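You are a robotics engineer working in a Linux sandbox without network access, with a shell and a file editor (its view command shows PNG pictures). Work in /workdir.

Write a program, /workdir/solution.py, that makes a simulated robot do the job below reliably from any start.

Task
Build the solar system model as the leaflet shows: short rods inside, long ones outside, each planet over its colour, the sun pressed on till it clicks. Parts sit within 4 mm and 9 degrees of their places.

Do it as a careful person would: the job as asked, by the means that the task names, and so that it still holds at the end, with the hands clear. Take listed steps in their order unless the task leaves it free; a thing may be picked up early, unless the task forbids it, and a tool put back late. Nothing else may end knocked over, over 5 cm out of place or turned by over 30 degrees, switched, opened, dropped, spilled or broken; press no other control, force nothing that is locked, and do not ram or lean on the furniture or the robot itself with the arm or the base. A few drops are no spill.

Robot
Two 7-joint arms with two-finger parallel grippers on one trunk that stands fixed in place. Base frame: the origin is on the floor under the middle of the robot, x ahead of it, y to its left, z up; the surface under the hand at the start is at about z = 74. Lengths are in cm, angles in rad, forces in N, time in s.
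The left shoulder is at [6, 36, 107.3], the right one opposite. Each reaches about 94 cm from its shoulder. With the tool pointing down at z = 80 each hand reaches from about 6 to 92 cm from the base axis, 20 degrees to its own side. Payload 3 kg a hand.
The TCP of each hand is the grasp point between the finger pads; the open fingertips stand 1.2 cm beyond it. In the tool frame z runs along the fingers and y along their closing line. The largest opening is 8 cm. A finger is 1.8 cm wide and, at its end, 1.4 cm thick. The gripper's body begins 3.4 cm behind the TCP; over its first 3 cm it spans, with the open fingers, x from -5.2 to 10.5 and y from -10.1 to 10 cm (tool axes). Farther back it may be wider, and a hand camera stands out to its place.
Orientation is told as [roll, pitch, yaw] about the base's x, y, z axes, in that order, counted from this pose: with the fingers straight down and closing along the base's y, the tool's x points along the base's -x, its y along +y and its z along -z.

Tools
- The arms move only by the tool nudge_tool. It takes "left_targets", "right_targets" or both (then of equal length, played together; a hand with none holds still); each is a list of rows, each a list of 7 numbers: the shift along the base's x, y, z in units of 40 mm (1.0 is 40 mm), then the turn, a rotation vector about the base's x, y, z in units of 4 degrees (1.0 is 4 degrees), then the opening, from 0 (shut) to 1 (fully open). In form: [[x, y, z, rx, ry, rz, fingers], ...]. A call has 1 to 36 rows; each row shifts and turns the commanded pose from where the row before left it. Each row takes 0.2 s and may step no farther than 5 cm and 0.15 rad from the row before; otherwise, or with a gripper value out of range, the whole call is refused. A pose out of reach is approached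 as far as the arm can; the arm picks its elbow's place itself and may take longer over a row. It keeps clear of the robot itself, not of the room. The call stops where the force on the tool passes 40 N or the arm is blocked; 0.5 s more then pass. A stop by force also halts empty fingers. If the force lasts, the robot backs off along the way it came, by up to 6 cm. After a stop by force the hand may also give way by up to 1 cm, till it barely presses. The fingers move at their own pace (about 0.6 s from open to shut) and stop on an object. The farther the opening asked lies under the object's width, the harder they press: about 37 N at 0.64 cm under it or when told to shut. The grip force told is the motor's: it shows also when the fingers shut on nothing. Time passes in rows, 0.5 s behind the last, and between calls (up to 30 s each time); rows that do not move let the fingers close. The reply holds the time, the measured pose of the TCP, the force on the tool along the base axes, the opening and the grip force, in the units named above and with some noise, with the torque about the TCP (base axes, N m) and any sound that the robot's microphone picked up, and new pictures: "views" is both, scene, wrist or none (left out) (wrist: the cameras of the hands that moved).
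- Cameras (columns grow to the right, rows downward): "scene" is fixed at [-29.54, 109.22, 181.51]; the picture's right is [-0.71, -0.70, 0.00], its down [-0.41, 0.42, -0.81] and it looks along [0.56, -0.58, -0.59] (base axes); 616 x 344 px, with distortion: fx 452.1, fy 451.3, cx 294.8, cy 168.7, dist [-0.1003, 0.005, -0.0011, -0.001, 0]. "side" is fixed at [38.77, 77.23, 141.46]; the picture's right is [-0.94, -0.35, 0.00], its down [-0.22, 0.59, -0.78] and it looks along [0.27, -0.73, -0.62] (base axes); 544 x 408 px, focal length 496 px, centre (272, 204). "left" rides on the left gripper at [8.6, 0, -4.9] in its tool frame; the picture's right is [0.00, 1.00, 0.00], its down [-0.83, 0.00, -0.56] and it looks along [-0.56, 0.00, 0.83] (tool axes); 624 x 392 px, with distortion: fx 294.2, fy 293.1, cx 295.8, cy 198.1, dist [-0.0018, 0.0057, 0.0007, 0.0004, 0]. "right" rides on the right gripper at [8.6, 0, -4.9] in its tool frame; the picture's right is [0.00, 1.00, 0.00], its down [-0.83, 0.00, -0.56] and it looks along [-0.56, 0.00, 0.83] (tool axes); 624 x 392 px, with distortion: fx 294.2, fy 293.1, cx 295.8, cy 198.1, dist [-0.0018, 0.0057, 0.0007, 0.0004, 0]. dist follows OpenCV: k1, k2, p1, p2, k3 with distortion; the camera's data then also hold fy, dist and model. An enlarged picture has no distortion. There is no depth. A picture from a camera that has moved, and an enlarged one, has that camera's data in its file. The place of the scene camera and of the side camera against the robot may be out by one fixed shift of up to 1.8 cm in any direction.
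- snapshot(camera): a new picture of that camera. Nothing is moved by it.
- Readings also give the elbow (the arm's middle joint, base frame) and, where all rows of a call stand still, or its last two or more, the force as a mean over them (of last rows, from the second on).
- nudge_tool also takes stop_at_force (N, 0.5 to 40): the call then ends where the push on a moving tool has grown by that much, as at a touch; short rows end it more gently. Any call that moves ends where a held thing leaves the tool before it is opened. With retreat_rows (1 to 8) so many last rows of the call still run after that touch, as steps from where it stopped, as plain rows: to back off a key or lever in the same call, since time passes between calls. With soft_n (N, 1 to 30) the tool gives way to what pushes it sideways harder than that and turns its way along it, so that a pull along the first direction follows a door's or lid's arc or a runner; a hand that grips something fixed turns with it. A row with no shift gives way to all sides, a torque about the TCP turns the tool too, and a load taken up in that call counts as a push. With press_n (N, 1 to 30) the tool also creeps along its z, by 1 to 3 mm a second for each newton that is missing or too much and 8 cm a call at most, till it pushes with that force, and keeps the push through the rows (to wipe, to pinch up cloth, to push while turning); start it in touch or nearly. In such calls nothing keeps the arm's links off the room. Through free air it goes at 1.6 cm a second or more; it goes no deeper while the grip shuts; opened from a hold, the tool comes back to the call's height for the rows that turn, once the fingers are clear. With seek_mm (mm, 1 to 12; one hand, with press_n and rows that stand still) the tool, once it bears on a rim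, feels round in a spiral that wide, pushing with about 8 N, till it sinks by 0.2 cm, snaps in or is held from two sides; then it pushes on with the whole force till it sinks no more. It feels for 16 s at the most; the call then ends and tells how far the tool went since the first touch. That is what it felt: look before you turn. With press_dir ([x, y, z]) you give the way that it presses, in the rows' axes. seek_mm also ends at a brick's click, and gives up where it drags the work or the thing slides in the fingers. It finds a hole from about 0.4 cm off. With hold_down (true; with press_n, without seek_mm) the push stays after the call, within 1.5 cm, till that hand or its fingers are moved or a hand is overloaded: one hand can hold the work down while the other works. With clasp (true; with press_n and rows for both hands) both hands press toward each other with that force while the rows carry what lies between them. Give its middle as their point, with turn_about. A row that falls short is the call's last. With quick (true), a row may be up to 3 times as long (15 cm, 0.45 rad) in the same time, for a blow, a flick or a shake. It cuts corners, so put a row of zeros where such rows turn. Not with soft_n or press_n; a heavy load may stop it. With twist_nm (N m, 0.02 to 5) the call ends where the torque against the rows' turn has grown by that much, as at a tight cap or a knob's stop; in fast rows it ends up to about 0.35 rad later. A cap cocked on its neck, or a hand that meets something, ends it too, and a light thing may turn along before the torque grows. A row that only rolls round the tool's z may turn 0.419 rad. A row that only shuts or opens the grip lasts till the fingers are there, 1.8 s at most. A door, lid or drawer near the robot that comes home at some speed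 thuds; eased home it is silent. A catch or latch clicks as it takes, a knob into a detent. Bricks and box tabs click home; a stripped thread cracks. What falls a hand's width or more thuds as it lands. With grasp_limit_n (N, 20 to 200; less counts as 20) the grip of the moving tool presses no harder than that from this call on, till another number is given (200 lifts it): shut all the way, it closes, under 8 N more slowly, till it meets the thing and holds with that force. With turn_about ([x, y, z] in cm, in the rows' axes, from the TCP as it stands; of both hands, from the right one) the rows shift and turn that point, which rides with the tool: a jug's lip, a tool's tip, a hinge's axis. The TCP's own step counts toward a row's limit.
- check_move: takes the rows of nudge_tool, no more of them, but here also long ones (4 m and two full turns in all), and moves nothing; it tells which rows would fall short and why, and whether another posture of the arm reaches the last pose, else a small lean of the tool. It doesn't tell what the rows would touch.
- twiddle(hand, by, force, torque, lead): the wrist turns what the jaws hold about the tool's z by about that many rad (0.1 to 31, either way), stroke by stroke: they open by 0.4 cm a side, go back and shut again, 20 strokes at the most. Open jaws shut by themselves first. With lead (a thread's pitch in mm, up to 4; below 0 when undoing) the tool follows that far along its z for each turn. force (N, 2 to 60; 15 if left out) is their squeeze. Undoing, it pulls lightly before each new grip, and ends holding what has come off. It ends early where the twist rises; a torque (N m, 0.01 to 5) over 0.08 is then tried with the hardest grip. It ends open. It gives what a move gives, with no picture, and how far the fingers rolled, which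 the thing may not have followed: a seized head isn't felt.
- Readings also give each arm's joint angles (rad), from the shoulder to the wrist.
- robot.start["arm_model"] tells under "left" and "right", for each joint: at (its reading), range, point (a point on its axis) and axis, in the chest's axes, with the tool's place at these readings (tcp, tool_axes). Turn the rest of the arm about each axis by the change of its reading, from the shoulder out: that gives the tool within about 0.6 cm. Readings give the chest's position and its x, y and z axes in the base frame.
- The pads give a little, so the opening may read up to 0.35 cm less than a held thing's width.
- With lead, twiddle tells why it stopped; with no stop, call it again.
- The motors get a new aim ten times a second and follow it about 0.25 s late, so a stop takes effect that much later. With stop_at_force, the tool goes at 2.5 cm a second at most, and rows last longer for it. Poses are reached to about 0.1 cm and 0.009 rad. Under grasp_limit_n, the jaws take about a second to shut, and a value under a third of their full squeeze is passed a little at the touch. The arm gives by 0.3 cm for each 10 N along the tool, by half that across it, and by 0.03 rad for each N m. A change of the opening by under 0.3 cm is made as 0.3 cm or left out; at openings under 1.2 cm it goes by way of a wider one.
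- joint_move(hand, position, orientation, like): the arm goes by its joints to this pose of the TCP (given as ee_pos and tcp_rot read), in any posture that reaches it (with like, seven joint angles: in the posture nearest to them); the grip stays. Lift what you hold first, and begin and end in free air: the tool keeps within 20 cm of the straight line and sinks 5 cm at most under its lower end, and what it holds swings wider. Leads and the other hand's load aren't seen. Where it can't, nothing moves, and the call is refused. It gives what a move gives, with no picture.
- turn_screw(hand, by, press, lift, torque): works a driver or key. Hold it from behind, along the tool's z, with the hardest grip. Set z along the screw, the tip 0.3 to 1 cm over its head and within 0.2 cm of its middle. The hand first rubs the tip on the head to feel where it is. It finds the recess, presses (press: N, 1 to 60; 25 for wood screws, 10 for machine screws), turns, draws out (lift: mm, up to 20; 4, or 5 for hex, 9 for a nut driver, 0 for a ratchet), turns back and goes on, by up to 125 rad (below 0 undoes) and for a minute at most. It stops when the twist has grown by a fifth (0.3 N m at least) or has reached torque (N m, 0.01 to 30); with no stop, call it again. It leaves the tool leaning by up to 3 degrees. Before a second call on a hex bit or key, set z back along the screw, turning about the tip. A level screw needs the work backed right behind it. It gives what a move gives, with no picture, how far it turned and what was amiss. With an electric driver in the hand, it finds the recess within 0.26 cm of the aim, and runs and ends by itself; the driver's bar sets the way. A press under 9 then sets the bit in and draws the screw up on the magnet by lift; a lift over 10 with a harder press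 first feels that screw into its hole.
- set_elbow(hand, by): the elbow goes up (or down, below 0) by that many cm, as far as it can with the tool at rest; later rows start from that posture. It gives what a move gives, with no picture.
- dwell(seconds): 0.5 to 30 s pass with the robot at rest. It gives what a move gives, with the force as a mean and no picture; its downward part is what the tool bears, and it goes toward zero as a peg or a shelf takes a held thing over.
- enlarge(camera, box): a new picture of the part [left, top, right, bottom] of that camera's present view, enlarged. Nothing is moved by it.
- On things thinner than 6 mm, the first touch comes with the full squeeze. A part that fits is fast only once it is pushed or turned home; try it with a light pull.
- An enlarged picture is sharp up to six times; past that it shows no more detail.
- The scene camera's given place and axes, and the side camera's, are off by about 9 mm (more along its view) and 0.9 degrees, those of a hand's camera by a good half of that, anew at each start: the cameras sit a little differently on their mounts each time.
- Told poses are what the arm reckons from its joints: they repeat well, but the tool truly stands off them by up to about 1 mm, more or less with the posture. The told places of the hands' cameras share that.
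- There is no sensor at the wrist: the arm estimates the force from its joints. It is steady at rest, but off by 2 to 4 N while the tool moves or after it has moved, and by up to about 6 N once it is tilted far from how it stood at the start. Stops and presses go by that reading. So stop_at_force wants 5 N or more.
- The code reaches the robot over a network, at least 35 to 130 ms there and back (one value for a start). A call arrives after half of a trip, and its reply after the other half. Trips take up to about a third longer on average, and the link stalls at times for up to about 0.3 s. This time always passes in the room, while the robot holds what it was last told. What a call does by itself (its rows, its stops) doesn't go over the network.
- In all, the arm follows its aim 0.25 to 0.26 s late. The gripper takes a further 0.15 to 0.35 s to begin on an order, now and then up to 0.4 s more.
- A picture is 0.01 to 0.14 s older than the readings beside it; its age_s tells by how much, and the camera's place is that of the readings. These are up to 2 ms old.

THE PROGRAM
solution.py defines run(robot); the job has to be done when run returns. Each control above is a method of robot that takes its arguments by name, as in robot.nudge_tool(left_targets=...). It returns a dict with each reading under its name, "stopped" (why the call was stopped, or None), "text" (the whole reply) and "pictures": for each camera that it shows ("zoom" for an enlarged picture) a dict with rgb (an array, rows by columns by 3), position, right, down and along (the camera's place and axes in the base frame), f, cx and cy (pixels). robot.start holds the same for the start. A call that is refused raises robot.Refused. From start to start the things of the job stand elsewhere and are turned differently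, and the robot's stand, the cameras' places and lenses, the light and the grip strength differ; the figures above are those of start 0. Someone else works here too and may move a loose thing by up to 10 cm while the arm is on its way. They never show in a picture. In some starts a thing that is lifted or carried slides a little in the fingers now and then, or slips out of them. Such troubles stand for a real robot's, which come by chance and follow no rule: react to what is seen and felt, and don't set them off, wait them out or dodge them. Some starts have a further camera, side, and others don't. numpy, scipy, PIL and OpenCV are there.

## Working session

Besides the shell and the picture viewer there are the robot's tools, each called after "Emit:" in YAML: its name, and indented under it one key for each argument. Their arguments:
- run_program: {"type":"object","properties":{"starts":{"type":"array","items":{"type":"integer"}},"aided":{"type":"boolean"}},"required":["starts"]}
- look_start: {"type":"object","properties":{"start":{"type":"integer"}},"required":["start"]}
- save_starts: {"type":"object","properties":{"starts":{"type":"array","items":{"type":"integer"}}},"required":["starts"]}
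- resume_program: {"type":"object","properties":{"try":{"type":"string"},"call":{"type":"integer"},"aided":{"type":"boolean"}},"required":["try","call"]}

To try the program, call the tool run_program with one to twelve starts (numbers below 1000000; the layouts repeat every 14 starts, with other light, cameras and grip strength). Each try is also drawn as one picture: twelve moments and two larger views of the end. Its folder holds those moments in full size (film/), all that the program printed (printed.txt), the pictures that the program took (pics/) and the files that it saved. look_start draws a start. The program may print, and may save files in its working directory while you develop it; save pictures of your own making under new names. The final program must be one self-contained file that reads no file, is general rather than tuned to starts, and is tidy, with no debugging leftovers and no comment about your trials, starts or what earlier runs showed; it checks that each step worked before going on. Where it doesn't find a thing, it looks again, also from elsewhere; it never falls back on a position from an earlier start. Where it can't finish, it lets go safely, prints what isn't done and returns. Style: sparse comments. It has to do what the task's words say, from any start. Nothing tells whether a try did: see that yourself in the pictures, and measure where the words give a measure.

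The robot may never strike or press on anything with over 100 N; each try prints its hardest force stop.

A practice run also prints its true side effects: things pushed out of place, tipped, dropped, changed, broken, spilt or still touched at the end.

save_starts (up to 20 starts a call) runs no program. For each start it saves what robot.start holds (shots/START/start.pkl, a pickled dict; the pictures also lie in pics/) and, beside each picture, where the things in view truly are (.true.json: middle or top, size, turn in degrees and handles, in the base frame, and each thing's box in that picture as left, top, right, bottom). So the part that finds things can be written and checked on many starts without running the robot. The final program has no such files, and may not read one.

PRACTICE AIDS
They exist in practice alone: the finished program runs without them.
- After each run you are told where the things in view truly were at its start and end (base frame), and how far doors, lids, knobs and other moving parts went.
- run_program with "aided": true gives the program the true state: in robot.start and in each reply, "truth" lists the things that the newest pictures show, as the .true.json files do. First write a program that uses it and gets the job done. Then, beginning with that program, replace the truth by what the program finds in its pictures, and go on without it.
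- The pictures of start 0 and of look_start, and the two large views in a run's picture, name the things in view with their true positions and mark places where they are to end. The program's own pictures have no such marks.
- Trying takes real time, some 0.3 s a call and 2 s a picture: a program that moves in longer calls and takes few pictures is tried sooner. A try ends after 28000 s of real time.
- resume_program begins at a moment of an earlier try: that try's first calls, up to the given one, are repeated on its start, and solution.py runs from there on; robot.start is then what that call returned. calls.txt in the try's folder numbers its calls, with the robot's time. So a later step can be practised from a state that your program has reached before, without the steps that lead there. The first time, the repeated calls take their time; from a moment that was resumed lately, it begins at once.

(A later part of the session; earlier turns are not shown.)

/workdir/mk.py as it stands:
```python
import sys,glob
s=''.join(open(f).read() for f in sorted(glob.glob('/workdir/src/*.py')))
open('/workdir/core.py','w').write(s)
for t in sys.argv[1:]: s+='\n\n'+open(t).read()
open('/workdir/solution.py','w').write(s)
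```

```bash
cd /workdir && cat t_rod.py; cat t_tip.py | head -30; tail -30 runs/034_start47/log.txt | cut -c1-150; grep -n "PLAN" runs/033_start44/log.txt | cut -c1-130 | head -30; ls runs/033_start44/*.pkl
```

```text
def _work(self):
    T=self.table; rods=[p for p in T.parts if p.is_rod and p.pos is not None]
    short=[p for p in rods if p.drop<3]; long=[p for p in rods if p.drop>3]
    b=T.base[:3]
    for part,xy in ((short[0],b+[-5,-10,0]),(long[0],b+[-14,-17,0]),(short[1],b+[-20,10,0]),(long[1],b+[3,26,0])):
        try:
            spot=Spot('holder',np.r_[xy[:2],T.ground(xy)+5])
            plan=min(Planner(T,self.arms,[]).plans(part,spot),key=lambda m:m.cost); self.take(plan); arm=plan.arm
            pos,rot=self.leave_pose(plan,spot,0)
            self.travel(arm,pos,turn([.1,.15,0])@rot); arm.held=None; arm.fingers(3); self.lose(part); self.rise(arm,5)
            a=self.look_at(spot.top-5*UP,30*UP); a.look(); r=self.robot.snapshot(camera=a.side)
            for t in r['truth']:
                if 'rod' in t['name'] and t['tilt']>5: _log('LYING',t)
        except Trouble as e: print(e)
Builder.work=_work
def run(robot):
    def go(dz,dx=0,**k):
        r=robot.nudge_tool(left_targets=[[dx/4,0,dz/4,0,0,0,3.8/8],[0,0,0,0,0,0,3.8/8],[0,0,0,0,0,0,3.8/8]],**k)
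        print(dz,dx,r['left_ee_pos'],r['left_wrist_force'],r['stopped']); return r
    s=robot.start; print(s['left_ee_pos'],s['left_tcp_rot'],s['left_wrist_force'],s['stopped'])
    go(.6)
    for i in range(12):
        r=go(-.1)
        if r['stopped'] or r['left_wrist_force'][2]>15: break
    go(0,.1); go(0,-.1); go(.8)
    go(-1.2,stop_at_force=6); go(.8); go(-1.2,stop_at_force=12)
[1392s #800]     fit_base [78.59, 1.03, 76.36, 0.0] 0.76
[1392s #801]     measure_ball Jupiter [-0.08, 0.02, -0.0] 0.94
[1392s #801]     axis_of 1.8 vs 1.8
[1392s #801]   seated Jupiter [-0.08, 0.02, 0.0] 0 true [-0.05, 0.05]
[1392s #802]     measure_ball the sun [-0.04, -0.03, 0.09] 0.99
[1392s #802]     axis_of None
[1392s #802]   seated the sun [-0.04, -0.03, 0.0] 0 
[1392s #803]     measure_ball Mercury [-0.18, -0.05, 0.0] 0.76
[1392s #803]     axis_of None
[1392s #804]     fit_base [78.57, 1.05, 76.38, 0.0] 0.76
[1392s #804]   seated Mercury [-0.18, -0.05, 0.0] 0 true [0.0, -0.0]
[1392s #805]     measure_ball Venus [-0.12, -0.03, 0.15] 0.93
[1392s #805]     axis_of None
[1392s #805]   seated Venus [-0.09, -0.06, 0.0] 0 true [-0.02, 0.02]
[1392s #806]     measure_ball Earth [0.01, -0.04, -0.0] 0.89
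[1392s #806]     axis_of None
[1392s #806]   seated Earth [0.01, -0.04, 0.0] 0 true [0.06, 0.03]
[1392s #807]     measure_ball Mars [-0.03, -0.05, 0.0] 0.95
[1392s #807]     axis_of None
[1392s #807]   seated Mars [-0.03, -0.05, 0.0] 0 true [0.06, -0.02]
[1392s #808]     measure_ball Saturn [-0.02, -0.01, 0.0] 0.82
[1392s #808]     axis_of 0.3 vs 0.3
[1392s #808]   seated Saturn [-0.02, -0.01, 0.0] 0 true [0.03, 0.03]
[1392s #809]     measure_ball Uranus [-0.08, 0.01, -0.0] 0.97
[1392s #809]     axis_of 0.4 vs 0.4
[1392s #809]   seated Uranus [-0.08, 0.01, 0.0] 0 true [-0.04, 0.07]
[1397s #812]     measure_ball Neptune [-0.01, -0.06, -0.0] 0.98
[1397s #812]     axis_of 0.1 vs 0.1
[1397s #812]   seated Neptune [-0.01, -0.06, 0.0] 0 
[1402s #816] PRINT the model is built
30:[86s #57] PLAN the sun [85.54, -38.96, 77.2] tilt 0 right pin None [78.52, -8.92, 83.8] -60/20 -30/20 early 0.00 cost 8.8
45:[124s #83] PLAN a short rod [68.56, 12.12, 77.25] tilt 0 right socket 1 [83.24, -13.24, 77.8] 112/30 90/30 early 0.15 cost 6.0
54:[162s #103] PLAN a short rod [68.56, 17.88, 77.25] tilt 0 right socket 3 [73.16, -15.9, 77.8] 23/25 15/25 early 0.15 cost 4.5
64:[211s #126] PLAN a short rod [68.56, 23.68, 77.25] tilt 0 left socket 2 [77.85, -1.35, 77.8] -180/30 -90/30 early 0.15 cost 4.6
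74:[245s #146] PLAN a short rod [68.56, 29.52, 77.25] tilt 0 left socket 0 [73.32, -8.92, 77.8] 0/20 0/20 early 0.15 cost 7.7
86:[301s #175] PLAN Mercury [73.47, 16.12, 75.3] tilt 0 left rod 0 [73.32, -8.92, 81.8] -23/20 0/20 early 0.15 cost 7.1
111:[358s #207] PLAN Venus [59.0, 6.99, 75.15] tilt 0 right rod 1 [83.24, -13.24, 81.8] 158/20 98/20 early 0.15 cost 7.3
128:[408s #235] PLAN Earth [73.28, 10.09, 75.9] tilt 0 left rod 2 [77.85, -1.35, 81.8] -38/25 -82/25 early 0.15 cost 4.2
145:[452s #260] PLAN Mars [76.17, 21.29, 75.55] tilt 0 left rod 3 [73.16, -15.9, 81.8] 68/25 7/25 early 0.15 cost 6.3
160:[489s #281] PLAN a long rod [68.64, -29.48, 79.0] tilt 0 left socket 7 [84.83, 3.24, 77.8] -45/45 -68/45 early 0.15 cost 6.3
171:[563s #316] PLAN a long rod [68.64, -35.32, 79.0] tilt 0 right socket 4 [88.46, -7.15, 77.8] -7/25 7/25 early 0.15 cost 9.9
181:[595s #337] PLAN a long rod [68.64, -41.16, 79.0] tilt 0 right socket 6 [81.76, -20.99, 77.8] -82/20 -45/20 early 0.15 cost 8.
191:[626s #356] PLAN a long rod [68.68, -46.88, 79.0] tilt 0 right socket 5 [68.98, -2.85, 77.8] -90/20 -75/20 early 0.15 cost 11.
203:[660s #378] PLAN Jupiter [73.33, -32.85, 76.9] tilt 0 right rod 4 [88.46, -7.15, 85.3] 0/25 15/25 early 0.15 cost 7.8
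219:[690s #397] PLAN Jupiter [88.76, -7.09, 85.7] tilt 0 right rod 4 [88.46, -7.15, 85.3] 15/25 15/25 early 0.00 cost 1.7
231:[706s #411] PLAN Jupiter [88.83, -6.97, 85.7] tilt 0 right rod 4 [88.46, -7.15, 85.3] 7/30 7/30 early 0.00 cost 1.8
245:[726s #427] PLAN Saturn [82.35, -47.83, 76.3] tilt 0 right rod 5 [68.98, -2.85, 85.3] -30/20 -30/20 early 0.15 cost 13.3
264:[762s #450] PLAN Uranus [85.53, -29.98, 76.15] tilt 0 right rod 6 [81.76, -20.99, 85.3] 60/25 82/25 early 0.15 cost 4.6
281:[803s #473] PLAN Neptune [55.8, -30.05, 75.64] tilt 135 right holder None [68.64, -29.48, 76.5] 23/-20 128/55 early 0.00 cost 
294:[851s #495] PLAN Neptune [68.52, -29.51, 78.15] tilt 55 right flat None [67.52, -11.92, 76.3] 120/-15 15/40 early 0.00 cost 17
306:[907s #521] PLAN Neptune [67.48, -11.97, 77.85] tilt 0 left rod 7 [84.83, 3.24, 85.3] 15/40 -30/40 early 0.15 cost 5.5
353:[983s #570] PLAN Jupiter [88.9, -7.13, 85.71] tilt 0 right rod 4 [88.48, -7.19, 85.31] 15/30 15/30 early 0.00 cost 1.8
398:[1040s #612] PLAN Jupiter [88.87, -7.08, 85.71] tilt 0 right rod 4 [88.46, -7.16, 85.31] 15/30 15/30 early 0.00 cost 1.8
runs/033_start44/shots.pkl
runs/033_start44/state51.pkl
```

```bash
cd /workdir && python3 mk.py t_log.py && rm -rf src_034 && cp -r src src_034 && python3 -c "import solution"
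```

```text
(no output)
```

Emit:
run_program:
  starts: [51,52,53,54,55,56,57,58,59,60,61,62]
  aided: false

```text
start 51: the program ran to its end; ended at 902 s after 513 calls; force stops 0; side effects: none; picture: runs/035_start51/film.png
truly, at the start (base frame, cm): model base middle [78.5, -9.0, 79.2], turned -90.0 degrees; short rod middle [68.5, 29.5, 77.3], turned -90.0 degrees; grey planet middle [63.7, 10.0, 75.6], turned -90.0 degrees; short rod middle [68.5, 23.7, 77.3], turned -90.0 degrees; yellow planet middle [64.4, 22.7, 75.9], turned 155.0 degrees; short rod middle [68.5, 17.9, 77.3], turned -90.0 degrees; blue and green planet middle [58.6, 19.0, 75.5], turned -172.0 degrees; short rod middle [68.5, 12.1, 77.3], turned -90.0 degrees; red planet middle [74.2, 19.8, 75.7], turned 28.0 degrees; long rod middle [68.5, -29.5, 79.1], turned -90.0 degrees; striped brown planet middle [76.4, -35.4, 77.1], turned -126.0 degrees; long rod middle [68.5, -35.3, 79.1], turned -90.0 degrees; ringed planet middle [59.5, -49.1, 75.9], turned 138.0 degrees; long rod middle [68.5, -41.1, 79.1], turned -90.0 degrees; teal planet middle [85.5, -30.0, 76.4], turned -90.0 degrees; long rod middle [68.5, -46.9, 79.1], turned -90.0 degrees
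truly, at the end (base frame, cm): model base middle [78.5, -9.0, 79.2], turned -90.0 degrees; short rod middle [73.3, -9.0, 79.1], turned -90.0 degrees; grey planet middle [73.3, -9.0, 81.6], turned -89.0 degrees; short rod middle [77.9, -1.4, 79.1], turned 0.0 degrees; yellow planet middle [83.3, -13.3, 81.6], turned -107.0 degrees; short rod middle [73.1, -16.0, 79.1], turned -97.0 degrees; blue and green planet middle [77.9, -1.4, 81.6], turned 173.0 degrees; short rod middle [83.2, -13.3, 79.1], turned -98.0 degrees; red planet middle [73.1, -15.9, 81.6], turned -15.0 degrees; long rod middle [84.8, 3.2, 80.9], turned -113.0 degrees; striped brown planet middle [88.5, -7.2, 85.9], turned -66.0 degrees; long rod middle [88.5, -7.2, 80.9], turned -23.0 degrees; ringed planet middle [68.9, -3.0, 85.3], turned 115.0 degrees; long rod middle [81.8, -21.0, 80.9], turned -55.0 degrees; teal planet middle [81.8, -21.0, 85.2], turned -67.0 degrees; long rod middle [69.0, -2.9, 80.9], turned -78.0 degrees
cpu 89 done 17

start 52: the program ran to its end; ended at 894 s after 501 calls; force stops 0; side effects: none; picture: runs/035_start52/film.png
truly, at the start (base frame, cm): model base middle [78.5, 11.0, 79.2], turned -90.0 degrees; short rod middle [68.5, 49.5, 77.3], turned -90.0 degrees; grey planet middle [59.3, 29.0, 75.0], turned 177.0 degrees; short rod middle [68.5, 43.7, 77.3], turned -90.0 degrees; yellow planet middle [57.4, 40.4, 75.3], turned 23.0 degrees; short rod middle [68.5, 37.9, 77.3], turned -90.0 degrees; blue and green planet middle [73.3, 42.6, 76.1], turned 179.0 degrees; short rod middle [68.5, 32.1, 77.3], turned -90.0 degrees; red planet middle [62.7, 41.6, 75.7], turned 173.0 degrees; long rod middle [68.5, -9.5, 79.1], turned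 -90.0 degrees; striped brown planet middle [62.9, -23.1, 77.1], turned -35.0 degrees; long rod middle [68.5, -15.3, 79.1], turned -90.0 degrees; ringed planet middle [76.6, -37.3, 75.9], turned 77.0 degrees; long rod middle [68.5, -21.1, 79.1], turned -90.0 degrees; teal planet middle [84.5, -12.0, 76.4], turned 87.0 degrees; long rod middle [68.5, -26.9, 79.1], turned -90.0 degrees
truly, at the end (base frame, cm): model base middle [78.5, 11.0, 79.2], turned -90.0 degrees; grey planet middle [73.3, 11.0, 81.6], turned 141.0 degrees; short rod middle [77.9, 18.6, 79.1], turned -30.0 degrees; yellow planet middle [83.2, 6.7, 81.6], turned -14.0 degrees; short rod middle [73.1, 4.0, 79.1], turned -105.0 degrees; blue and green planet middle [77.9, 18.6, 81.6], turned -113.0 degrees; short rod middle [83.2, 6.7, 79.1], turned -40.0 degrees; red planet middle [73.1, 4.1, 81.6], turned 180.0 degrees; long rod middle [84.8, 23.2, 80.9], turned -65.0 degrees; striped brown planet middle [88.4, 12.9, 85.9], turned -36.0 degrees; long rod middle [88.4, 12.8, 80.9], turned -83.0 degrees; ringed planet middle [69.0, 17.1, 85.3], turned 69.0 degrees; long rod middle [81.7, -1.0, 80.9], turned -87.0 degrees; teal planet middle [81.7, -1.0, 85.2], turned 102.0 degrees; long rod middle [69.0, 17.1, 80.9], turned -66.0 degrees; dark blue planet middle [84.8, 23.2, 85.1], turned 175.0 degrees
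cpu 101 done 17

start 53: the program ran to its end; ended at 1069 s after 704 calls; force stops 0; side effects: none; picture: runs/035_start53/film.png
truly, at the start (base frame, cm): model base middle [78.5, 11.0, 79.2], turned -90.0 degrees; short rod middle [68.5, 49.5, 77.3], turned -90.0 degrees; grey planet middle [58.9, 38.3, 75.0], turned -178.0 degrees; short rod middle [68.5, 43.7, 77.3], turned -90.0 degrees; yellow planet middle [58.3, 48.9, 75.3], turned -33.0 degrees; short rod middle [68.5, 37.9, 77.3], turned -90.0 degrees; blue and green planet middle [80.0, 35.7, 76.1], turned -168.0 degrees; short rod middle [68.5, 32.1, 77.3], turned -90.0 degrees; red planet middle [75.6, 47.6, 75.7], turned -71.0 degrees; long rod middle [68.5, -9.5, 79.1], turned -90.0 degrees; striped brown planet middle [77.1, -14.0, 77.1], turned -21.0 degrees; long rod middle [68.5, -15.3, 79.1], turned -90.0 degrees; ringed planet middle [79.9, -29.3, 76.5], turned -74.0 degrees; long rod middle [68.5, -21.1, 79.1], turned -90.0 degrees; teal planet middle [85.5, -10.0, 76.4], turned -90.0 degrees; long rod middle [68.5, -26.9, 79.1], turned -90.0 degrees
truly, at the end (base frame, cm): model base middle [78.5, 11.0, 79.2], turned -90.0 degrees; short rod middle [73.3, 11.0, 79.1], turned -119.0 degrees; grey planet middle [73.3, 11.0, 81.6], turned -137.0 degrees; short rod middle [77.9, 18.6, 79.1], turned -29.0 degrees; yellow planet middle [83.3, 6.7, 81.6], turned -33.0 degrees; short rod middle [73.2, 4.0, 79.1], turned -98.0 degrees; blue and green planet middle [77.9, 18.6, 81.6], turned -161.0 degrees; short rod middle [83.2, 6.7, 79.1], turned -41.0 degrees; red planet middle [73.1, 4.0, 81.6], turned -49.0 degrees; long rod middle [84.8, 23.2, 80.9],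 turned -64.0 degrees; striped brown planet middle [88.6, 12.7, 85.9], turned -6.0 degrees; long rod middle [88.5, 12.8, 80.9], turned -83.0 degrees; ringed planet middle [69.0, 17.1, 85.3], turned -82.0 degrees; long rod middle [81.7, -1.1, 80.9], turned -41.0 degrees; teal planet middle [81.8, -1.1, 85.2], turned -75.0 degrees; long rod middle [69.0, 17.1, 80.9], turned -67.0 degrees
cpu 126 done 17

start 54: the program ran to its end; ended at 706 s after 393 calls; force stops 0; side effects: none; picture: runs/035_start54/film.png
truly, at the start (base frame, cm): model base middle [78.5, -9.0, 79.2], turned -90.0 degrees; short rod middle [68.5, 29.5, 77.3], turned -90.0 degrees; grey planet middle [86.6, 27.8, 75.6], turned 111.0 degrees; short rod middle [68.5, 23.7, 77.3], turned -90.0 degrees; yellow planet middle [76.4, 19.0, 75.9], turned -6.0 degrees; short rod middle [68.5, 17.9, 77.3], turned -90.0 degrees; blue and green planet middle [77.0, 12.2, 76.1], turned -150.0 degrees; short rod middle [68.5, 12.1, 77.3], turned -90.0 degrees; red planet middle [58.6, 9.3, 75.1], turned -42.0 degrees; long rod middle [68.5, -29.5, 79.1], turned -90.0 degrees; striped brown planet middle [62.7, -32.6, 77.1], turned -174.0 degrees; long rod middle [68.5, -35.3, 79.1], turned -90.0 degrees; ringed planet middle [85.2, -52.6, 75.9], turned -85.0 degrees; long rod middle [68.5, -41.1, 79.1], turned -90.0 degrees; teal planet middle [83.6, -29.0, 76.4], turned -26.0 degrees; long rod middle [68.5, -46.9, 79.1], turned -90.0 degrees
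truly, at the end (base frame, cm): model base middle [78.5, -9.0, 79.2], turned -90.0 degrees; short rod middle [73.3, -9.0, 79.1], turned -90.0 degrees; grey planet middle [103.1, 21.0, 75.0], turned 137.0 degrees; short rod middle [77.8, -1.4, 79.1], turned -124.0 degrees; yellow planet middle [76.4, 19.0, 75.9], turned -6.0 degrees; blue and green planet middle [77.0, 12.2, 76.1], turned -150.0 degrees; red planet middle [58.6, 9.3, 75.1], turned -42.0 degrees; long rod middle [68.5, -29.5, 79.1], turned -90.0 degrees; striped brown planet middle [62.7, -32.6, 77.1], turned -174.0 degrees; long rod middle [68.5, -35.3, 79.1], turned -90.0 degrees; ringed planet middle [85.2, -52.6, 75.9], turned -85.0 degrees; long rod middle [68.5, -41.1, 79.1], turned -90.0 degrees; teal planet middle [83.6, -29.0, 76.4], turned -26.0 degrees; long rod middle [68.5, -46.9, 79.1], turned -90.0 degrees; dark blue planet middle [76.7, -42.2, 76.3], turned 79.0 degrees; orange sun middle [78.5, -9.0, 84.7], turned -5.0 degrees
cpu 93 done 5

start 55: the program ran to its end; ended at 932 s after 503 calls; force stops 0; side effects: none; picture: runs/035_start55/film.png
truly, at the start (base frame, cm): model base middle [79.4, -10.5, 79.2], turned -90.0 degrees; short rod middle [69.4, 28.0, 77.3], turned -90.0 degrees; grey planet middle [86.5, 8.2, 75.6], turned -112.0 degrees; short rod middle [69.4, 22.2, 77.3], turned -90.0 degrees; yellow planet middle [73.3, 18.0, 75.9], turned 89.0 degrees; short rod middle [69.4, 16.4, 77.3], turned -90.0 degrees; blue and green planet middle [56.9, 6.9, 75.5], turned 43.0 degrees; short rod middle [69.4, 10.6, 77.3], turned -90.0 degrees; red planet middle [78.3, 21.8, 75.7], turned -99.0 degrees; long rod middle [69.4, -31.0, 79.1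], turned -90.0 degrees; striped brown planet middle [75.2, -32.4, 77.1], turned 168.0 degrees; long rod middle [69.4, -36.8, 79.1], turned -90.0 degrees; ringed planet middle [60.7, -51.4, 76.0], turned -104.0 degrees; long rod middle [69.4, -42.6, 79.1], turned -90.0 degrees; teal planet middle [86.4, -31.5, 76.4], turned -90.0 degrees; long rod middle [69.4, -48.4, 79.1], turned -90.0 degrees
truly, at the end (base frame, cm): model base middle [79.4, -10.5, 79.2], turned -90.0 degrees; short rod middle [78.7, -2.9, 79.1], turned -75.0 degrees; grey planet middle [74.2, -10.5, 81.6], turned -89.0 degrees; short rod middle [74.2, -10.5, 79.1], turned -120.0 degrees; yellow planet middle [84.1, -14.8, 81.6], turned 134.0 degrees; short rod middle [74.0, -17.5, 79.1], turned -96.0 degrees; blue and green planet middle [78.7, -2.9, 81.6], turned 51.0 degrees; short rod middle [84.1, -14.8, 79.1], turned -98.0 degrees; red planet middle [74.1, -17.5, 81.6], turned -121.0 degrees; long rod middle [85.7, 1.7, 80.9], turned -67.0 degrees; striped brown planet middle [89.3, -8.8, 85.9], turned 175.0 degrees; long rod middle [89.3, -8.7, 80.9], turned -23.0 degrees; ringed planet middle [69.9, -4.4, 85.3], turned -137.0 degrees; long rod middle [82.7, -22.6, 80.9], turned -53.0 degrees; teal planet middle [82.6, -22.6, 85.2], turned -68.0 degrees; long rod middle [69.9, -4.4, 80.9], turned -75.0 degrees
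cpu 98 done 17

start 56: the program ran to its end; ended at 932 s after 533 calls; force stops 0; side effects: none; picture: runs/035_start56/film.png
truly, at the start (base frame, cm): model base middle [78.5, 6.0, 79.2], turned -90.0 degrees; short rod middle [68.5, 44.5, 77.3], turned -90.0 degrees; grey planet middle [85.5, 25.4, 75.6], turned -20.0 degrees; short rod middle [68.5, 38.7, 77.3], turned -90.0 degrees; yellow planet middle [72.8, 25.4, 75.9], turned 97.0 degrees; short rod middle [68.5, 32.9, 77.3], turned -90.0 degrees; blue and green planet middle [76.6, 42.5, 76.1], turned 91.0 degrees; short rod middle [68.5, 27.1, 77.3], turned -90.0 degrees; red planet middle [56.2, 35.1, 75.1], turned 43.0 degrees; long rod middle [68.5, -14.5, 79.1], turned -90.0 degrees; striped brown planet middle [59.3, -26.7, 76.5], turned -116.0 degrees; long rod middle [68.5, -20.3, 79.1], turned -90.0 degrees; ringed planet middle [84.3, -33.5, 76.5], turned 36.0 degrees; long rod middle [68.5, -26.1, 79.1], turned -90.0 degrees; teal planet middle [85.5, -15.0, 76.4], turned -90.0 degrees; long rod middle [68.5, -31.9, 79.1], turned -90.0 degrees
truly, at the end (base frame, cm): model base middle [78.5, 6.1, 79.2], turned -90.0 degrees; short rod middle [73.3, 6.1, 79.1], turned -105.0 degrees; grey planet middle [73.3, 6.1, 81.6], turned -66.0 degrees; short rod middle [77.9, 13.6, 79.1], turned -30.0 degrees; yellow planet middle [83.2, 1.8, 81.6], turned 96.0 degrees; short rod middle [73.2, -0.9, 79.1], turned -127.0 degrees; blue and green planet middle [77.9, 13.6, 81.6], turned 143.0 degrees; short rod middle [83.2, 1.7, 79.1], turned -60.0 degrees; red planet middle [73.1, -0.9, 81.6], turned 57.0 degrees; long rod middle [84.8, 18.2, 80.9], turned -48.0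 degrees; striped brown planet middle [88.5, 8.0, 85.9], turned -128.0 degrees; long rod middle [88.5, 7.9, 80.9], turned -70.0 degrees; ringed planet middle [69.0, 12.1, 85.3], turned 36.0 degrees; long rod middle [81.7, -6.0, 80.9], turned -48.0 degrees; teal planet middle [81.7, -6.0, 85.2], turned -75.0 degrees; long rod middle [69.0, 12.1, 80.9], turned -86.0 degrees
cpu 86 done 17

start 57: the program ran to its end; ended at 887 s after 515 calls; force stops 0; side effects: none; picture: runs/035_start57/film.png
truly, at the start (base frame, cm): model base middle [78.5, 6.0, 79.2], turned -90.0 degrees; short rod middle [68.5, 44.5, 77.3], turned -90.0 degrees; grey planet middle [72.2, 39.8, 75.6], turned -142.0 degrees; short rod middle [68.5, 38.7, 77.3], turned -90.0 degrees; yellow planet middle [86.3, 33.4, 75.9], turned -53.0 degrees; short rod middle [68.5, 32.9, 77.3], turned -90.0 degrees; blue and green planet middle [58.0, 23.7, 75.5], turned 164.0 degrees; short rod middle [68.5, 27.1, 77.3], turned -90.0 degrees; red planet middle [59.5, 32.9, 75.1], turned -64.0 degrees; long rod middle [68.5, -14.5, 79.1], turned -90.0 degrees; striped brown planet middle [73.7, -17.5, 77.1], turned -122.0 degrees; long rod middle [68.5, -20.3, 79.1], turned -90.0 degrees; ringed planet middle [85.7, -32.6, 76.5], turned 63.0 degrees; long rod middle [68.5, -26.1, 79.1], turned -90.0 degrees; teal planet middle [85.5, -15.0, 76.4], turned -90.0 degrees; long rod middle [68.5, -31.9, 79.1], turned -90.0 degrees
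truly, at the end (base frame, cm): model base middle [78.5, 6.1, 79.2], turned -90.0 degrees; grey planet middle [73.3, 6.0, 81.6], turned -140.0 degrees; short rod middle [77.8, 13.6, 79.1], turned -30.0 degrees; yellow planet middle [83.3, 1.7, 81.6], turned 42.0 degrees; blue and green planet middle [77.8, 13.6, 81.6], turned -166.0 degrees; short rod middle [83.3, 1.7, 79.1], turned -60.0 degrees; red planet middle [73.2, -0.9, 81.6], turned -39.0 degrees; long rod middle [84.8, 18.2, 80.9], turned -46.0 degrees; striped brown planet middle [88.5, 8.0, 85.9], turned -137.0 degrees; long rod middle [88.5, 7.9, 80.9], turned -83.0 degrees; ringed planet middle [68.9, 12.1, 85.3], turned 48.0 degrees; long rod middle [81.8, -6.0, 80.9], turned -45.0 degrees; teal planet middle [81.7, -6.0, 85.2], turned -75.0 degrees; long rod middle [69.0, 12.1, 80.9], turned -90.0 degrees; dark blue planet middle [84.8, 18.3, 85.1], turned -52.0 degrees; orange sun middle [78.5, 6.1, 84.7], turned -45.0 degrees
cpu 95 done 17

start 58: the program ran to its end; ended at 908 s after 521 calls; force stops 0; side effects: none; picture: runs/035_start58/film.png
truly, at the start (base frame, cm): model base middle [78.5, -9.0, 79.2], turned -90.0 degrees; short rod middle [68.5, 29.5, 77.3], turned -90.0 degrees; grey planet middle [73.5, 16.1, 75.6], turned -94.0 degrees; short rod middle [68.5, 23.7, 77.3], turned -90.0 degrees; yellow planet middle [59.0, 6.9, 75.3], turned -67.0 degrees; short rod middle [68.5, 17.9, 77.3], turned -90.0 degrees; blue and green planet middle [73.3, 10.0, 76.1], turned 107.0 degrees; short rod middle [68.5, 12.1, 77.3], turned -90.0 degrees; red planet middle [76.3, 21.3, 75.7], turned 126.0 degrees; long rod middle [68.5, -29.5, 79.1], turned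 -90.0 degrees; striped brown planet middle [73.3, -32.9, 77.1], turned -10.0 degrees; long rod middle [68.5, -35.3, 79.1], turned -90.0 degrees; ringed planet middle [82.3, -47.8, 76.5], turned 84.0 degrees; long rod middle [68.5, -41.1, 79.1], turned -90.0 degrees; teal planet middle [85.5, -30.0, 76.4], turned -90.0 degrees; long rod middle [68.5, -46.9, 79.1], turned -90.0 degrees
truly, at the end (base frame, cm): model base middle [78.5, -9.0, 79.2], turned -90.0 degrees; short rod middle [73.4, -9.0, 79.1], turned -88.0 degrees; grey planet middle [76.1, -9.1, 77.4], turned -113.0 degrees; short rod middle [77.9, -1.4, 79.1], turned 0.0 degrees; yellow planet middle [59.0, 6.9, 75.3], turned -67.0 degrees; short rod middle [73.1, -16.0, 79.1], turned -105.0 degrees; blue and green planet middle [73.3, 10.0, 76.1], turned 107.0 degrees; short rod middle [83.3, -13.3, 79.1], turned -111.0 degrees; red planet middle [76.3, 21.3, 75.7], turned 126.0 degrees; long rod middle [68.5, -29.5, 79.1], turned -90.0 degrees; striped brown planet middle [73.3, -32.9, 77.1], turned -10.0 degrees; long rod middle [68.5, -35.3, 79.1], turned -90.0 degrees; ringed planet middle [82.3, -47.8, 76.5], turned 84.0 degrees; long rod middle [68.5, -41.1, 79.1], turned -90.0 degrees; teal planet middle [85.5, -30.0, 76.4], turned -90.0 degrees; long rod middle [68.5, -46.9, 79.1], turned -90.0 degrees
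cpu 108 done 5

start 59: the program ran to its end; ended at 973 s after 572 calls; force stops 0; side effects: none; picture: runs/035_start59/film.png
truly, at the start (base frame, cm): model base middle [78.5, 1.0, 79.2], turned -90.0 degrees; short rod middle [68.5, 39.5, 77.3], turned -90.0 degrees; grey planet middle [62.8, 20.5, 75.6], turned 14.0 degrees; short rod middle [68.5, 33.7, 77.3], turned -90.0 degrees; yellow planet middle [82.4, 20.8, 75.9], turned 32.0 degrees; short rod middle [68.5, 27.9, 77.3], turned -90.0 degrees; blue and green planet middle [73.6, 28.9, 76.1], turned -114.0 degrees; short rod middle [68.5, 22.1, 77.3], turned -90.0 degrees; red planet middle [84.2, 32.4, 75.7], turned 100.0 degrees; long rod middle [68.5, -19.5, 79.1], turned -90.0 degrees; striped brown planet middle [79.6, -18.8, 77.1], turned -84.0 degrees; long rod middle [68.5, -25.3, 79.1], turned -90.0 degrees; ringed planet middle [85.6, -43.4, 75.9], turned -113.0 degrees; long rod middle [68.5, -31.1, 79.1], turned -90.0 degrees; teal planet middle [86.3, -25.4, 76.4], turned -67.0 degrees; long rod middle [68.5, -36.9, 79.1], turned -90.0 degrees
truly, at the end (base frame, cm): model base middle [78.5, 1.0, 79.2], turned -90.0 degrees; grey planet middle [73.3, 1.0, 81.6], turned 18.0 degrees; short rod middle [77.8, 8.6, 79.1], turned -15.0 degrees; yellow planet middle [83.3, -3.3, 81.6], turned -169.0 degrees; short rod middle [73.2, -6.0, 79.1], turned -105.0 degrees; blue and green planet middle [77.8, 8.6, 81.6], turned -69.0 degrees; short rod middle [83.2, -3.3, 79.1], turned -52.0 degrees; red planet middle [73.2, -6.0, 81.6], turned 108.0 degrees; long rod middle [84.8, 13.2, 80.9], turned -47.0 degrees; striped brown planet middle [88.5, 3.0, 85.9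], turned -151.0 degrees; long rod middle [88.5, 2.9, 80.9], turned -73.0 degrees; ringed planet middle [68.9, 7.1, 85.3], turned -75.0 degrees; long rod middle [81.8, -11.0, 80.9], turned -48.0 degrees; teal planet middle [81.7, -11.0, 85.2], turned -37.0 degrees; long rod middle [69.0, 7.1, 80.9], turned -68.0 degrees; dark blue planet middle [84.8, 13.2, 85.1], turned 94.0 degrees
cpu 107 done 17

start 60: the program ran to its end; ended at 1056 s after 645 calls; force stops 0; side effects: none; picture: runs/035_start60/film.png
truly, at the start (base frame, cm): model base middle [78.5, 11.0, 79.2], turned -90.0 degrees; short rod middle [68.5, 49.5, 77.3], turned -90.0 degrees; grey planet middle [85.7, 48.3, 75.6], turned -149.0 degrees; short rod middle [68.5, 43.7, 77.3], turned -90.0 degrees; yellow planet middle [72.8, 44.8, 75.9], turned 65.0 degrees; short rod middle [68.5, 37.9, 77.3], turned -90.0 degrees; blue and green planet middle [59.4, 44.2, 75.5], turned 54.0 degrees; short rod middle [68.5, 32.1, 77.3], turned -90.0 degrees; red planet middle [78.7, 47.1, 75.7], turned 76.0 degrees; long rod middle [68.5, -9.5, 79.1], turned -90.0 degrees; striped brown planet middle [59.1, -23.4, 76.5], turned -63.0 degrees; long rod middle [68.5, -15.3, 79.1], turned -90.0 degrees; ringed planet middle [74.3, -32.8, 75.9], turned -147.0 degrees; long rod middle [68.5, -21.1, 79.1], turned -90.0 degrees; teal planet middle [84.7, -8.1, 76.4], turned -45.0 degrees; long rod middle [68.5, -26.9, 79.1], turned -90.0 degrees
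truly, at the end (base frame, cm): model base middle [78.9, 11.4, 79.2], turned -89.0 degrees; short rod middle [73.7, 11.4, 79.1], turned -120.0 degrees; grey planet middle [73.7, 11.3, 81.6], turned -171.0 degrees; short rod middle [78.2, 19.0, 79.1], turned -23.0 degrees; yellow planet middle [83.7, 7.1, 81.6], turned 35.0 degrees; short rod middle [73.6, 4.4, 79.1], turned -98.0 degrees; blue and green planet middle [78.2, 19.0, 81.6], turned 31.0 degrees; short rod middle [83.7, 7.2, 79.1], turned -122.0 degrees; red planet middle [73.6, 4.4, 81.6], turned 92.0 degrees; long rod middle [85.1, 23.6, 80.9], turned -67.0 degrees; striped brown planet middle [89.0, 13.3, 85.9], turned -55.0 degrees; long rod middle [88.9, 13.3, 80.9], turned -98.0 degrees; ringed planet middle [69.3, 17.4, 85.3], turned -80.0 degrees; long rod middle [82.3, -0.6, 80.9], turned -88.0 degrees; teal planet middle [82.3, -0.6, 85.2], turned -46.0 degrees; long rod middle [69.4, 17.4, 80.9], turned -67.0 degrees
cpu 99 done 17

start 61: the program ran to its end; ended at 960 s after 536 calls; force stops 0; side effects: none; picture: runs/035_start61/film.png
truly, at the start (base frame, cm): model base middle [78.5, 1.0, 79.2], turned -90.0 degrees; short rod middle [68.5, 39.5, 77.3], turned -90.0 degrees; grey planet middle [57.9, 30.7, 75.0], turned 91.0 degrees; short rod middle [68.5, 33.7, 77.3], turned -90.0 degrees; yellow planet middle [56.6, 23.4, 75.3], turned -143.0 degrees; short rod middle [68.5, 27.9, 77.3], turned -90.0 degrees; blue and green planet middle [63.5, 20.4, 76.1], turned 101.0 degrees; short rod middle [68.5, 22.1, 77.3], turned -90.0 degrees; red planet middle [74.6, 36.4, 75.7], turned 11.0 degrees; long rod middle [68.5, -19.5, 79.1], turned -90.0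 degrees; striped brown planet middle [55.0, -27.7, 76.5], turned -108.0 degrees; long rod middle [68.5, -25.3, 79.1], turned -90.0 degrees; ringed planet middle [83.8, -46.6, 75.9], turned -14.0 degrees; long rod middle [68.5, -31.1, 79.1], turned -90.0 degrees; teal planet middle [85.5, -20.0, 76.4], turned -90.0 degrees; long rod middle [68.5, -36.9, 79.1], turned -90.0 degrees
truly, at the end (base frame, cm): model base middle [78.5, 1.0, 79.2], turned -90.0 degrees; short rod middle [73.3, 1.0, 79.1], turned -100.0 degrees; grey planet middle [73.3, 1.1, 81.6], turned 66.0 degrees; short rod middle [77.9, 8.6, 79.1], turned -15.0 degrees; yellow planet middle [83.3, -3.2, 81.6], turned -106.0 degrees; short rod middle [73.2, -5.9, 79.1], turned -151.0 degrees; blue and green planet middle [77.9, 8.6, 81.6], turned 116.0 degrees; short rod middle [83.2, -3.3, 79.1], turned -53.0 degrees; red planet middle [73.2, -5.9, 81.6], turned 27.0 degrees; long rod middle [84.8, 13.2, 80.9], turned -48.0 degrees; striped brown planet middle [88.6, 2.9, 85.9], turned 9.0 degrees; long rod middle [88.5, 2.9, 80.9], turned -74.0 degrees; ringed planet middle [69.0, 7.1, 85.3], turned -14.0 degrees; long rod middle [81.8, -11.0, 80.9], turned -46.0 degrees; teal planet middle [81.8, -11.0, 85.2], turned -75.0 degrees; long rod middle [69.0, 7.1, 80.9], turned -67.0 degrees
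cpu 122 done 17

start 62: the program ran to its end; ended at 1162 s after 620 calls; force stops 0; side effects: none; picture: runs/035_start62/film.png
truly, at the start (base frame, cm): model base middle [78.5, -4.0, 79.2], turned -90.0 degrees; short rod middle [68.5, 34.5, 77.3], turned -90.0 degrees; grey planet middle [74.5, 33.2, 75.6], turned 84.0 degrees; short rod middle [68.5, 28.7, 77.3], turned -90.0 degrees; yellow planet middle [74.0, 25.5, 75.9], turned 34.0 degrees; short rod middle [68.5, 22.9, 77.3], turned -90.0 degrees; blue and green planet middle [58.4, 23.2, 75.5], turned 171.0 degrees; short rod middle [68.5, 17.1, 77.3], turned -90.0 degrees; red planet middle [83.8, 26.0, 75.7], turned 116.0 degrees; long rod middle [68.5, -24.5, 79.1], turned -90.0 degrees; striped brown planet middle [54.3, -26.1, 76.5], turned -177.0 degrees; long rod middle [68.5, -30.3, 79.1], turned -90.0 degrees; ringed planet middle [79.2, -44.2, 76.5], turned 165.0 degrees; long rod middle [68.5, -36.1, 79.1], turned -90.0 degrees; teal planet middle [85.5, -25.0, 76.4], turned -90.0 degrees; long rod middle [68.5, -41.9, 79.1], turned -90.0 degrees
truly, at the end (base frame, cm): model base middle [78.5, -4.0, 79.2], turned -90.0 degrees; short rod middle [73.3, -4.0, 79.1], turned -90.0 degrees; grey planet middle [73.3, -4.0, 81.6], turned 83.0 degrees; short rod middle [77.9, 3.5, 79.1], turned -15.0 degrees; yellow planet middle [83.3, -8.3, 81.6], turned -40.0 degrees; blue and green planet middle [77.9, 3.6, 81.6], turned -136.0 degrees; short rod middle [83.2, -8.3, 79.1], turned -90.0 degrees; red planet middle [73.1, -11.0, 81.6], turned 13.0 degrees; long rod middle [84.8, 8.2, 80.9], turned -112.0 degrees; striped brown planet middle [88.5, -2.2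, 85.9], turned -13.0 degrees; long rod middle [88.5, -2.2, 80.9], turned -52.0 degrees; ringed planet middle [68.9, 2.0, 85.3], turned 157.0 degrees; long rod middle [81.8, -16.1, 80.9], turned -55.0 degrees; teal planet middle [81.7, -16.0, 85.2], turned -67.0 degrees; long rod middle [69.0, 2.1, 80.9], turned -67.0 degrees; dark blue planet middle [84.8, 8.2, 85.1], turned -100.0 degrees
cpu 150 done 17
```

```bash
cd /workdir; for s in 51 52 53 54 55 56 57 58 59 60 61 62; do echo "== $s"; grep "PRINT\|RESEAT\|CRASH\|UNWIND\|BLOCKER" runs/035_start$s/log.txt | cut -c1-130 | head -24; done
```

```text
== 51
[768s #427] PRINT the fingers do not get down to Saturn; trying again
[902s #513] PRINT the model is built
== 52
[894s #501] PRINT the model is built
== 53
[313s #206] PRINT no camera gets to see [59. 38. 75.]; trying again
[330s #242]   UNWIND left
[499s #350] PRINT no camera gets to see [58. 49. 75.]; trying again
[508s #385] PRINT no camera gets to see [58. 49. 75.]; trying again
[517s #393]   UNWIND left
[589s #434]   UNWIND left
[1069s #704] PRINT the model is built
== 54
[199s #115] PRINT a short rod slipped from the fingers; trying again
[287s #155] PRINT a short rod lies otherwise than it did; trying again
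[387s #213] PRINT Mercury slipped from the fingers; trying again
[441s #252] PRINT Mercury is not in sight; trying again
[517s #293] PRINT Mercury is not in sight; trying again
[607s #343] PRINT Mercury is not in sight; trying again
[693s #388] PRINT Mercury is not in sight; trying again
[706s #393] PRINT not done: Mercury, Venus, Earth, Mars, a long rod, a long rod, a long rod, a long rod, Jupiter, Saturn, Uranus, 
== 55
[932s #503] PRINT the model is built
== 56
[195s #112] PRINT the right hand fell short; trying again
[430s #246]   UNWIND left
[483s #284]   UNWIND left
[932s #533] PRINT the model is built
== 57
[397s #236] PRINT Venus is not where it was; trying again
[887s #515] PRINT the model is built
== 58
[364s #198] PRINT Mercury is not where it was; trying again
[394s #211] PRINT Mercury is not where it was; trying again
[496s #282] PRINT Mercury is not in sight; trying again
[519s #294] PRINT Mercury is not where it was; trying again
[608s #357] PRINT Mercury is not in sight; trying again
[637s #370] PRINT Mercury is not where it was; trying again
[780s #447] PRINT Mercury is not in sight; trying again
[810s #460] PRINT Mercury is not where it was; trying again
[895s #516] PRINT Mercury is not in sight; trying again
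[908s #521] PRINT not done: Mercury, Venus, Earth, Mars, a long rod, a long rod, a long rod, a long rod, Jupiter, Saturn, Uranus, 
== 59
[394s #224] PRINT Venus is not where it was; trying again
[960s #553]   RESEAT Jupiter
[973s #572] PRINT the model is built
== 60
[97s #59] PRINT the sun is not where it was; trying again
[192s #124] PRINT the sun does not go down; trying again
[295s #180] PRINT the base has moved; trying again
[606s #369] PRINT no camera gets to see [60. 44. 75.]; trying again
[620s #398]   UNWIND left
[1056s #645] PRINT the model is built
== 61
[960s #536] PRINT the model is built
== 62
[535s #286] PRINT Mars is not where it was; trying again
[558s #303] PRINT Mars slipped from the fingers; trying again
[600s #325] PRINT Mars has turned in the fingers; trying again
[1162s #620] PRINT the model is built
```

```bash
cd /workdir && for s in 54 58; do echo "== $s"; awk '/PLAN Mercury/{f=1} f' runs/035_start$s/log.txt | cut -c1-200 | head -70; done
```

```text
== 54
[369s #202] PLAN Mercury [86.62, 27.81, 75.32] tilt 0 left rod 0 [73.31, -8.95, 81.82] 7/20 0/20 early 0.15 cost 8.5
[374s #205]     measure_ball Mercury [-0.07, -0.02, 0.0] 0.91
[374s #205]     axis_of None
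[384s #211]   took 1.95 [-0.19, -0.0, 0.71] [0.34, 0.0, -0.94]
[387s #213]     call left [80.1, 10.23, 88.22] [-0.6, -0.5, -1.6] 0.0 heard: thud | stopped in row 15 (left hand): the held thing left the tool; the c
[387s #213] PRINT Mercury slipped from the fingers; trying again
[390s #216]     loose_poses []
[393s #219]     loose_poses []
[397s #222]     loose_poses []
[407s #227]     loose_poses []
[410s #230]     loose_poses []
[420s #235]     loose_poses []
[423s #238]     loose_poses []
[427s #241]     loose_poses []
[434s #246]     loose_poses []
[437s #249]     loose_poses []
[441s #252]     loose_poses []
[441s #252]   SEARCH Mercury False [0.0, -0.0, 1.0]
[441s #252] PRINT Mercury is not in sight; trying again
[449s #257]     loose_poses []
[457s #260]     loose_poses []
[465s #263]     loose_poses []
[475s #268]     loose_poses []
[479s #271]     loose_poses []
[489s #276]     loose_poses []
[493s #279]     loose_poses []
[496s #282]     loose_poses []
[510s #287]     loose_poses []
[514s #290]     loose_poses []
[517s #293]     loose_poses []
[517s #293]   SEARCH Mercury False [0.0, -0.0, 1.0]
[517s #293] PRINT Mercury is not in sight; trying again
[535s #300]     loose_poses []
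[538s #303]     loose_poses []
[557s #310]     loose_poses []
[560s #313]     loose_poses [(np.float64(0.41), '[47.11, -9.15, 74.77]', '[0.0, 0.0, 1.0]')]
[565s #316]     measure_ball Mercury [-0.81, -0.96, -0.0] 0.27
[569s #319]     loose_poses []
[585s #326]     loose_poses []
[588s #329]     loose_poses []
[591s #332]     loose_poses []
[600s #337]     loose_poses []
[603s #340]     loose_poses []
[607s #343]     loose_poses []
[607s #343]   SEARCH Mercury False [0.0, 0.0, 1.0]
[607s #343] PRINT Mercury is not in sight; trying again
[617s #348]     loose_poses []
[620s #351]     loose_poses []
[631s #355]     loose_poses []
[647s #362]     loose_poses []
[651s #365]     loose_poses []
[661s #370]     loose_poses []
[665s #373]     loose_poses []
[669s #376]     loose_poses []
[676s #381]     loose_poses []
[680s #384]     loose_poses []
[693s #388]     loose_poses []
[693s #388]   SEARCH Mercury False [0.0, 0.0, 1.0]
[693s #388] PRINT Mercury is not in sight; trying again
[706s #393] PRINT not done: Mercury, Venus, Earth, Mars, a long rod, a long rod, a long rod, a long rod, Jupiter, Saturn, Uranus, Neptune
== 58
[319s #171] PLAN Mercury [73.55, 16.11, 75.35] tilt 0 left rod 0 [73.37, -8.94, 81.85] -23/20 0/20 early 0.15 cost 7.0
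[325s #174]     measure_ball Mercury [-0.08, 0.02, 0.0] 0.93
[325s #174]     axis_of None
[334s #179]   took 1.96 [-0.15, -0.0, 0.73] [0.34, 0.0, -0.94]
[339s #182]     measure_ball Mercury [-0.01, -0.03, 0.05] 0.73
[339s #182]     roll_of 4.0 0.62
[339s #182]     axis_of None
[339s #182]   held [-0.14, 0.03, 0.68] [0.37, 0.06, -0.93]
[339s #183]     fit_base [78.57, -8.99, 76.34, -0.0] 0.81
[339s #183]   sight [-0.03, -0.01, -0.02]
[341s #185]     measure_ball Mercury [-0.25, -0.01, -0.26] 0.79
[341s #185]     roll_of 3.7 0.56
[341s #185]     axis_of None
[341s #185]   held [-0.47, 0.02, 0.84] [0.42, 0.08, -0.9]
[341s #186]     fit_base [78.55, -8.98, 76.31, 0.0] 0.78
[341s #186]   sight [-0.05, -0.01, -0.05]
[343s #188]     measure_ball Mercury [0.0, -0.0, -0.01] 0.73
[343s #188]     roll_of 1.2 0.53
[343s #188]     axis_of None
[343s #188]   held [-0.47, 0.02, 0.85] [0.42, 0.08, -0.9]
[343s #189]     fit_base [78.58, -8.97, 76.33, 0.0] 0.82
[343s #189]   sight [-0.02, -0.0, -0.03]
[348s #191]     call left [73.48, -8.97, 83.16] [-0.1, -1.6, 8.9] 1.93 
[364s #198]     measure_ball Mercury [0.67, -0.63, 0.03] 0.37
[364s #198] PRINT Mercury is not where it was; trying again
[371s #201]     measure_ball Mercury [0.97, -0.34, 0.05] 0.45
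[371s #201]     axis_of 157.4 vs 157.4
[371s #201]   SEARCH Mercury [74.36, -9.28, 81.4] [0.24, -0.3, -0.92]
[375s #204]     measure_ball Mercury [-0.8, 0.3, 0.0] 0.90
[375s #204]     axis_of None
[387s #208] PLAN Mercury [73.56, -8.98, 81.41] tilt 0 left rod 0 [73.37, -8.94, 81.85] 0/30 0/30 early 0.15 cost 5.4
[394s #211]     measure_ball Mercury [0.59, -0.79, -0.03] 0.31
[394s #211] PRINT Mercury is not where it was; trying again
[405s #216]     measure_ball Mercury [1.07, -0.41, 0.05] 0.39
[409s #219]     loose_poses []
[412s #222]     loose_poses [(np.float64(0.53), '[76.37, -9.13, 77.2]', '[0.0, 0.0, 1.0]'), (np.float64(0.36), '[75.57, -8.73, 78.95]', '[0.0, 0.0, 1.0]')]
[416s #225]     measure_ball Mercury [-0.2, 0.02, -0.0] 0.00
[418s #228]     measure_ball Mercury [-0.74, 0.97, 0.0] 0.17
[420s #231]     loose_poses []
[424s #234]     loose_poses [(np.float64(0.44), '[76.37, -9.13, 77.2]', '[0.0, 0.0, 1.0]'), (np.float64(0.38), '[75.57, -9.13, 78.95]', '[0.0, 0.0, 1.0]')]
[428s #237]     measure_ball Mercury [-0.18, -0.02, -0.0] 0.00
[430s #240]     measure_ball Mercury [0.61, -0.06, 0.0] 0.00
[432s #243]     loose_poses []
[443s #248]     loose_poses [(np.float64(0.42), '[76.37, -9.13, 77.2]', '[0.0, 0.0, 1.0]')]
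[453s #253]     measure_ball Mercury [-0.19, -0.05, -0.0] 0.00
[461s #258]     loose_poses [(np.float64(0.55), '[76.17, -9.33, 77.2]', '[0.0, 0.0, 1.0]'), (np.float64(0.43), '[76.57, -7.73, 78.95]', '[0.0, 0.0, 1.0]')]
[471s #263]     measure_ball Mercury [0.0, 0.12, 0.0] 0.00
[473s #266]     measure_ball Mercury [-1.07, 1.06, -0.0] 0.13
[481s #271]     loose_poses []
[488s #276]     loose_poses []
[492s #279]     loose_poses []
[496s #282]     loose_poses []
[496s #282]   SEARCH Mercury False [0.0, 0.0, 1.0]
[496s #282] PRINT Mercury is not in sight; trying again
[502s #285]     measure_ball Mercury [1.01, -0.46, 0.05] 0.48
[502s #285]     axis_of 155.3 vs 155.3
[502s #285]   SEARCH Mercury [74.4, -9.39, 81.4] [0.18, -0.38, -0.91]
[505s #288]     measure_ball Mercury [-0.89, 0.36, -0.94] 0.96
[505s #288]     axis_of None
[512s #291] PLAN Mercury [73.51, -9.03, 80.46] tilt 0 left rod 0 [73.37, -8.94, 81.85] 0/35 0/35 early 0.15 cost 5.8
[519s #294]     measure_ball Mercury [-0.69, -1.28, 0.02] 0.30
[519s #294] PRINT Mercury is not where it was; trying again
[530s #299]     measure_ball Mercury [1.05, -0.49, 0.05] 0.44
[534s #302]     loose_poses [(np.float64(0.51), '[76.37, -9.33, 77.2]', '[0.0, 0.0, 1.0]'), (np.float64(0.41), '[75.57, -8.73, 78.95]', '[0.0, 0.0, 1.0]')]
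[537s #305]     measure_ball Mercury [-0.2, 0.14, -0.0] 0.00
[539s #308]     measure_ball Mercury [0.69, -0.42, 0.0] 0.00
[542s #311]     loose_poses [(np.float64(0.45), '[76.57, -9.33, 77.2]', '[0.0, 0.0, 1.0]'), (np.float64(0.36), '[75.17, -8.33, 78.95]', '[0.0, 0.0, 1.0]')]
[546s #314]     measure_ball Mercury [-0.35, 0.22, -0.0] 0.00
[548s #317]     measure_ball Mercury [0.99, -0.8, 0.0] 0.04
[551s #320]     loose_poses [(np.float64(0.57), '[76.37, -9.33, 77.2]', '[0.0, 0.0, 1.0]'), (np.float64(0.47), '[75.77, -9.33, 78.95]', '[0.0, 0.0, 1.0]')]
```

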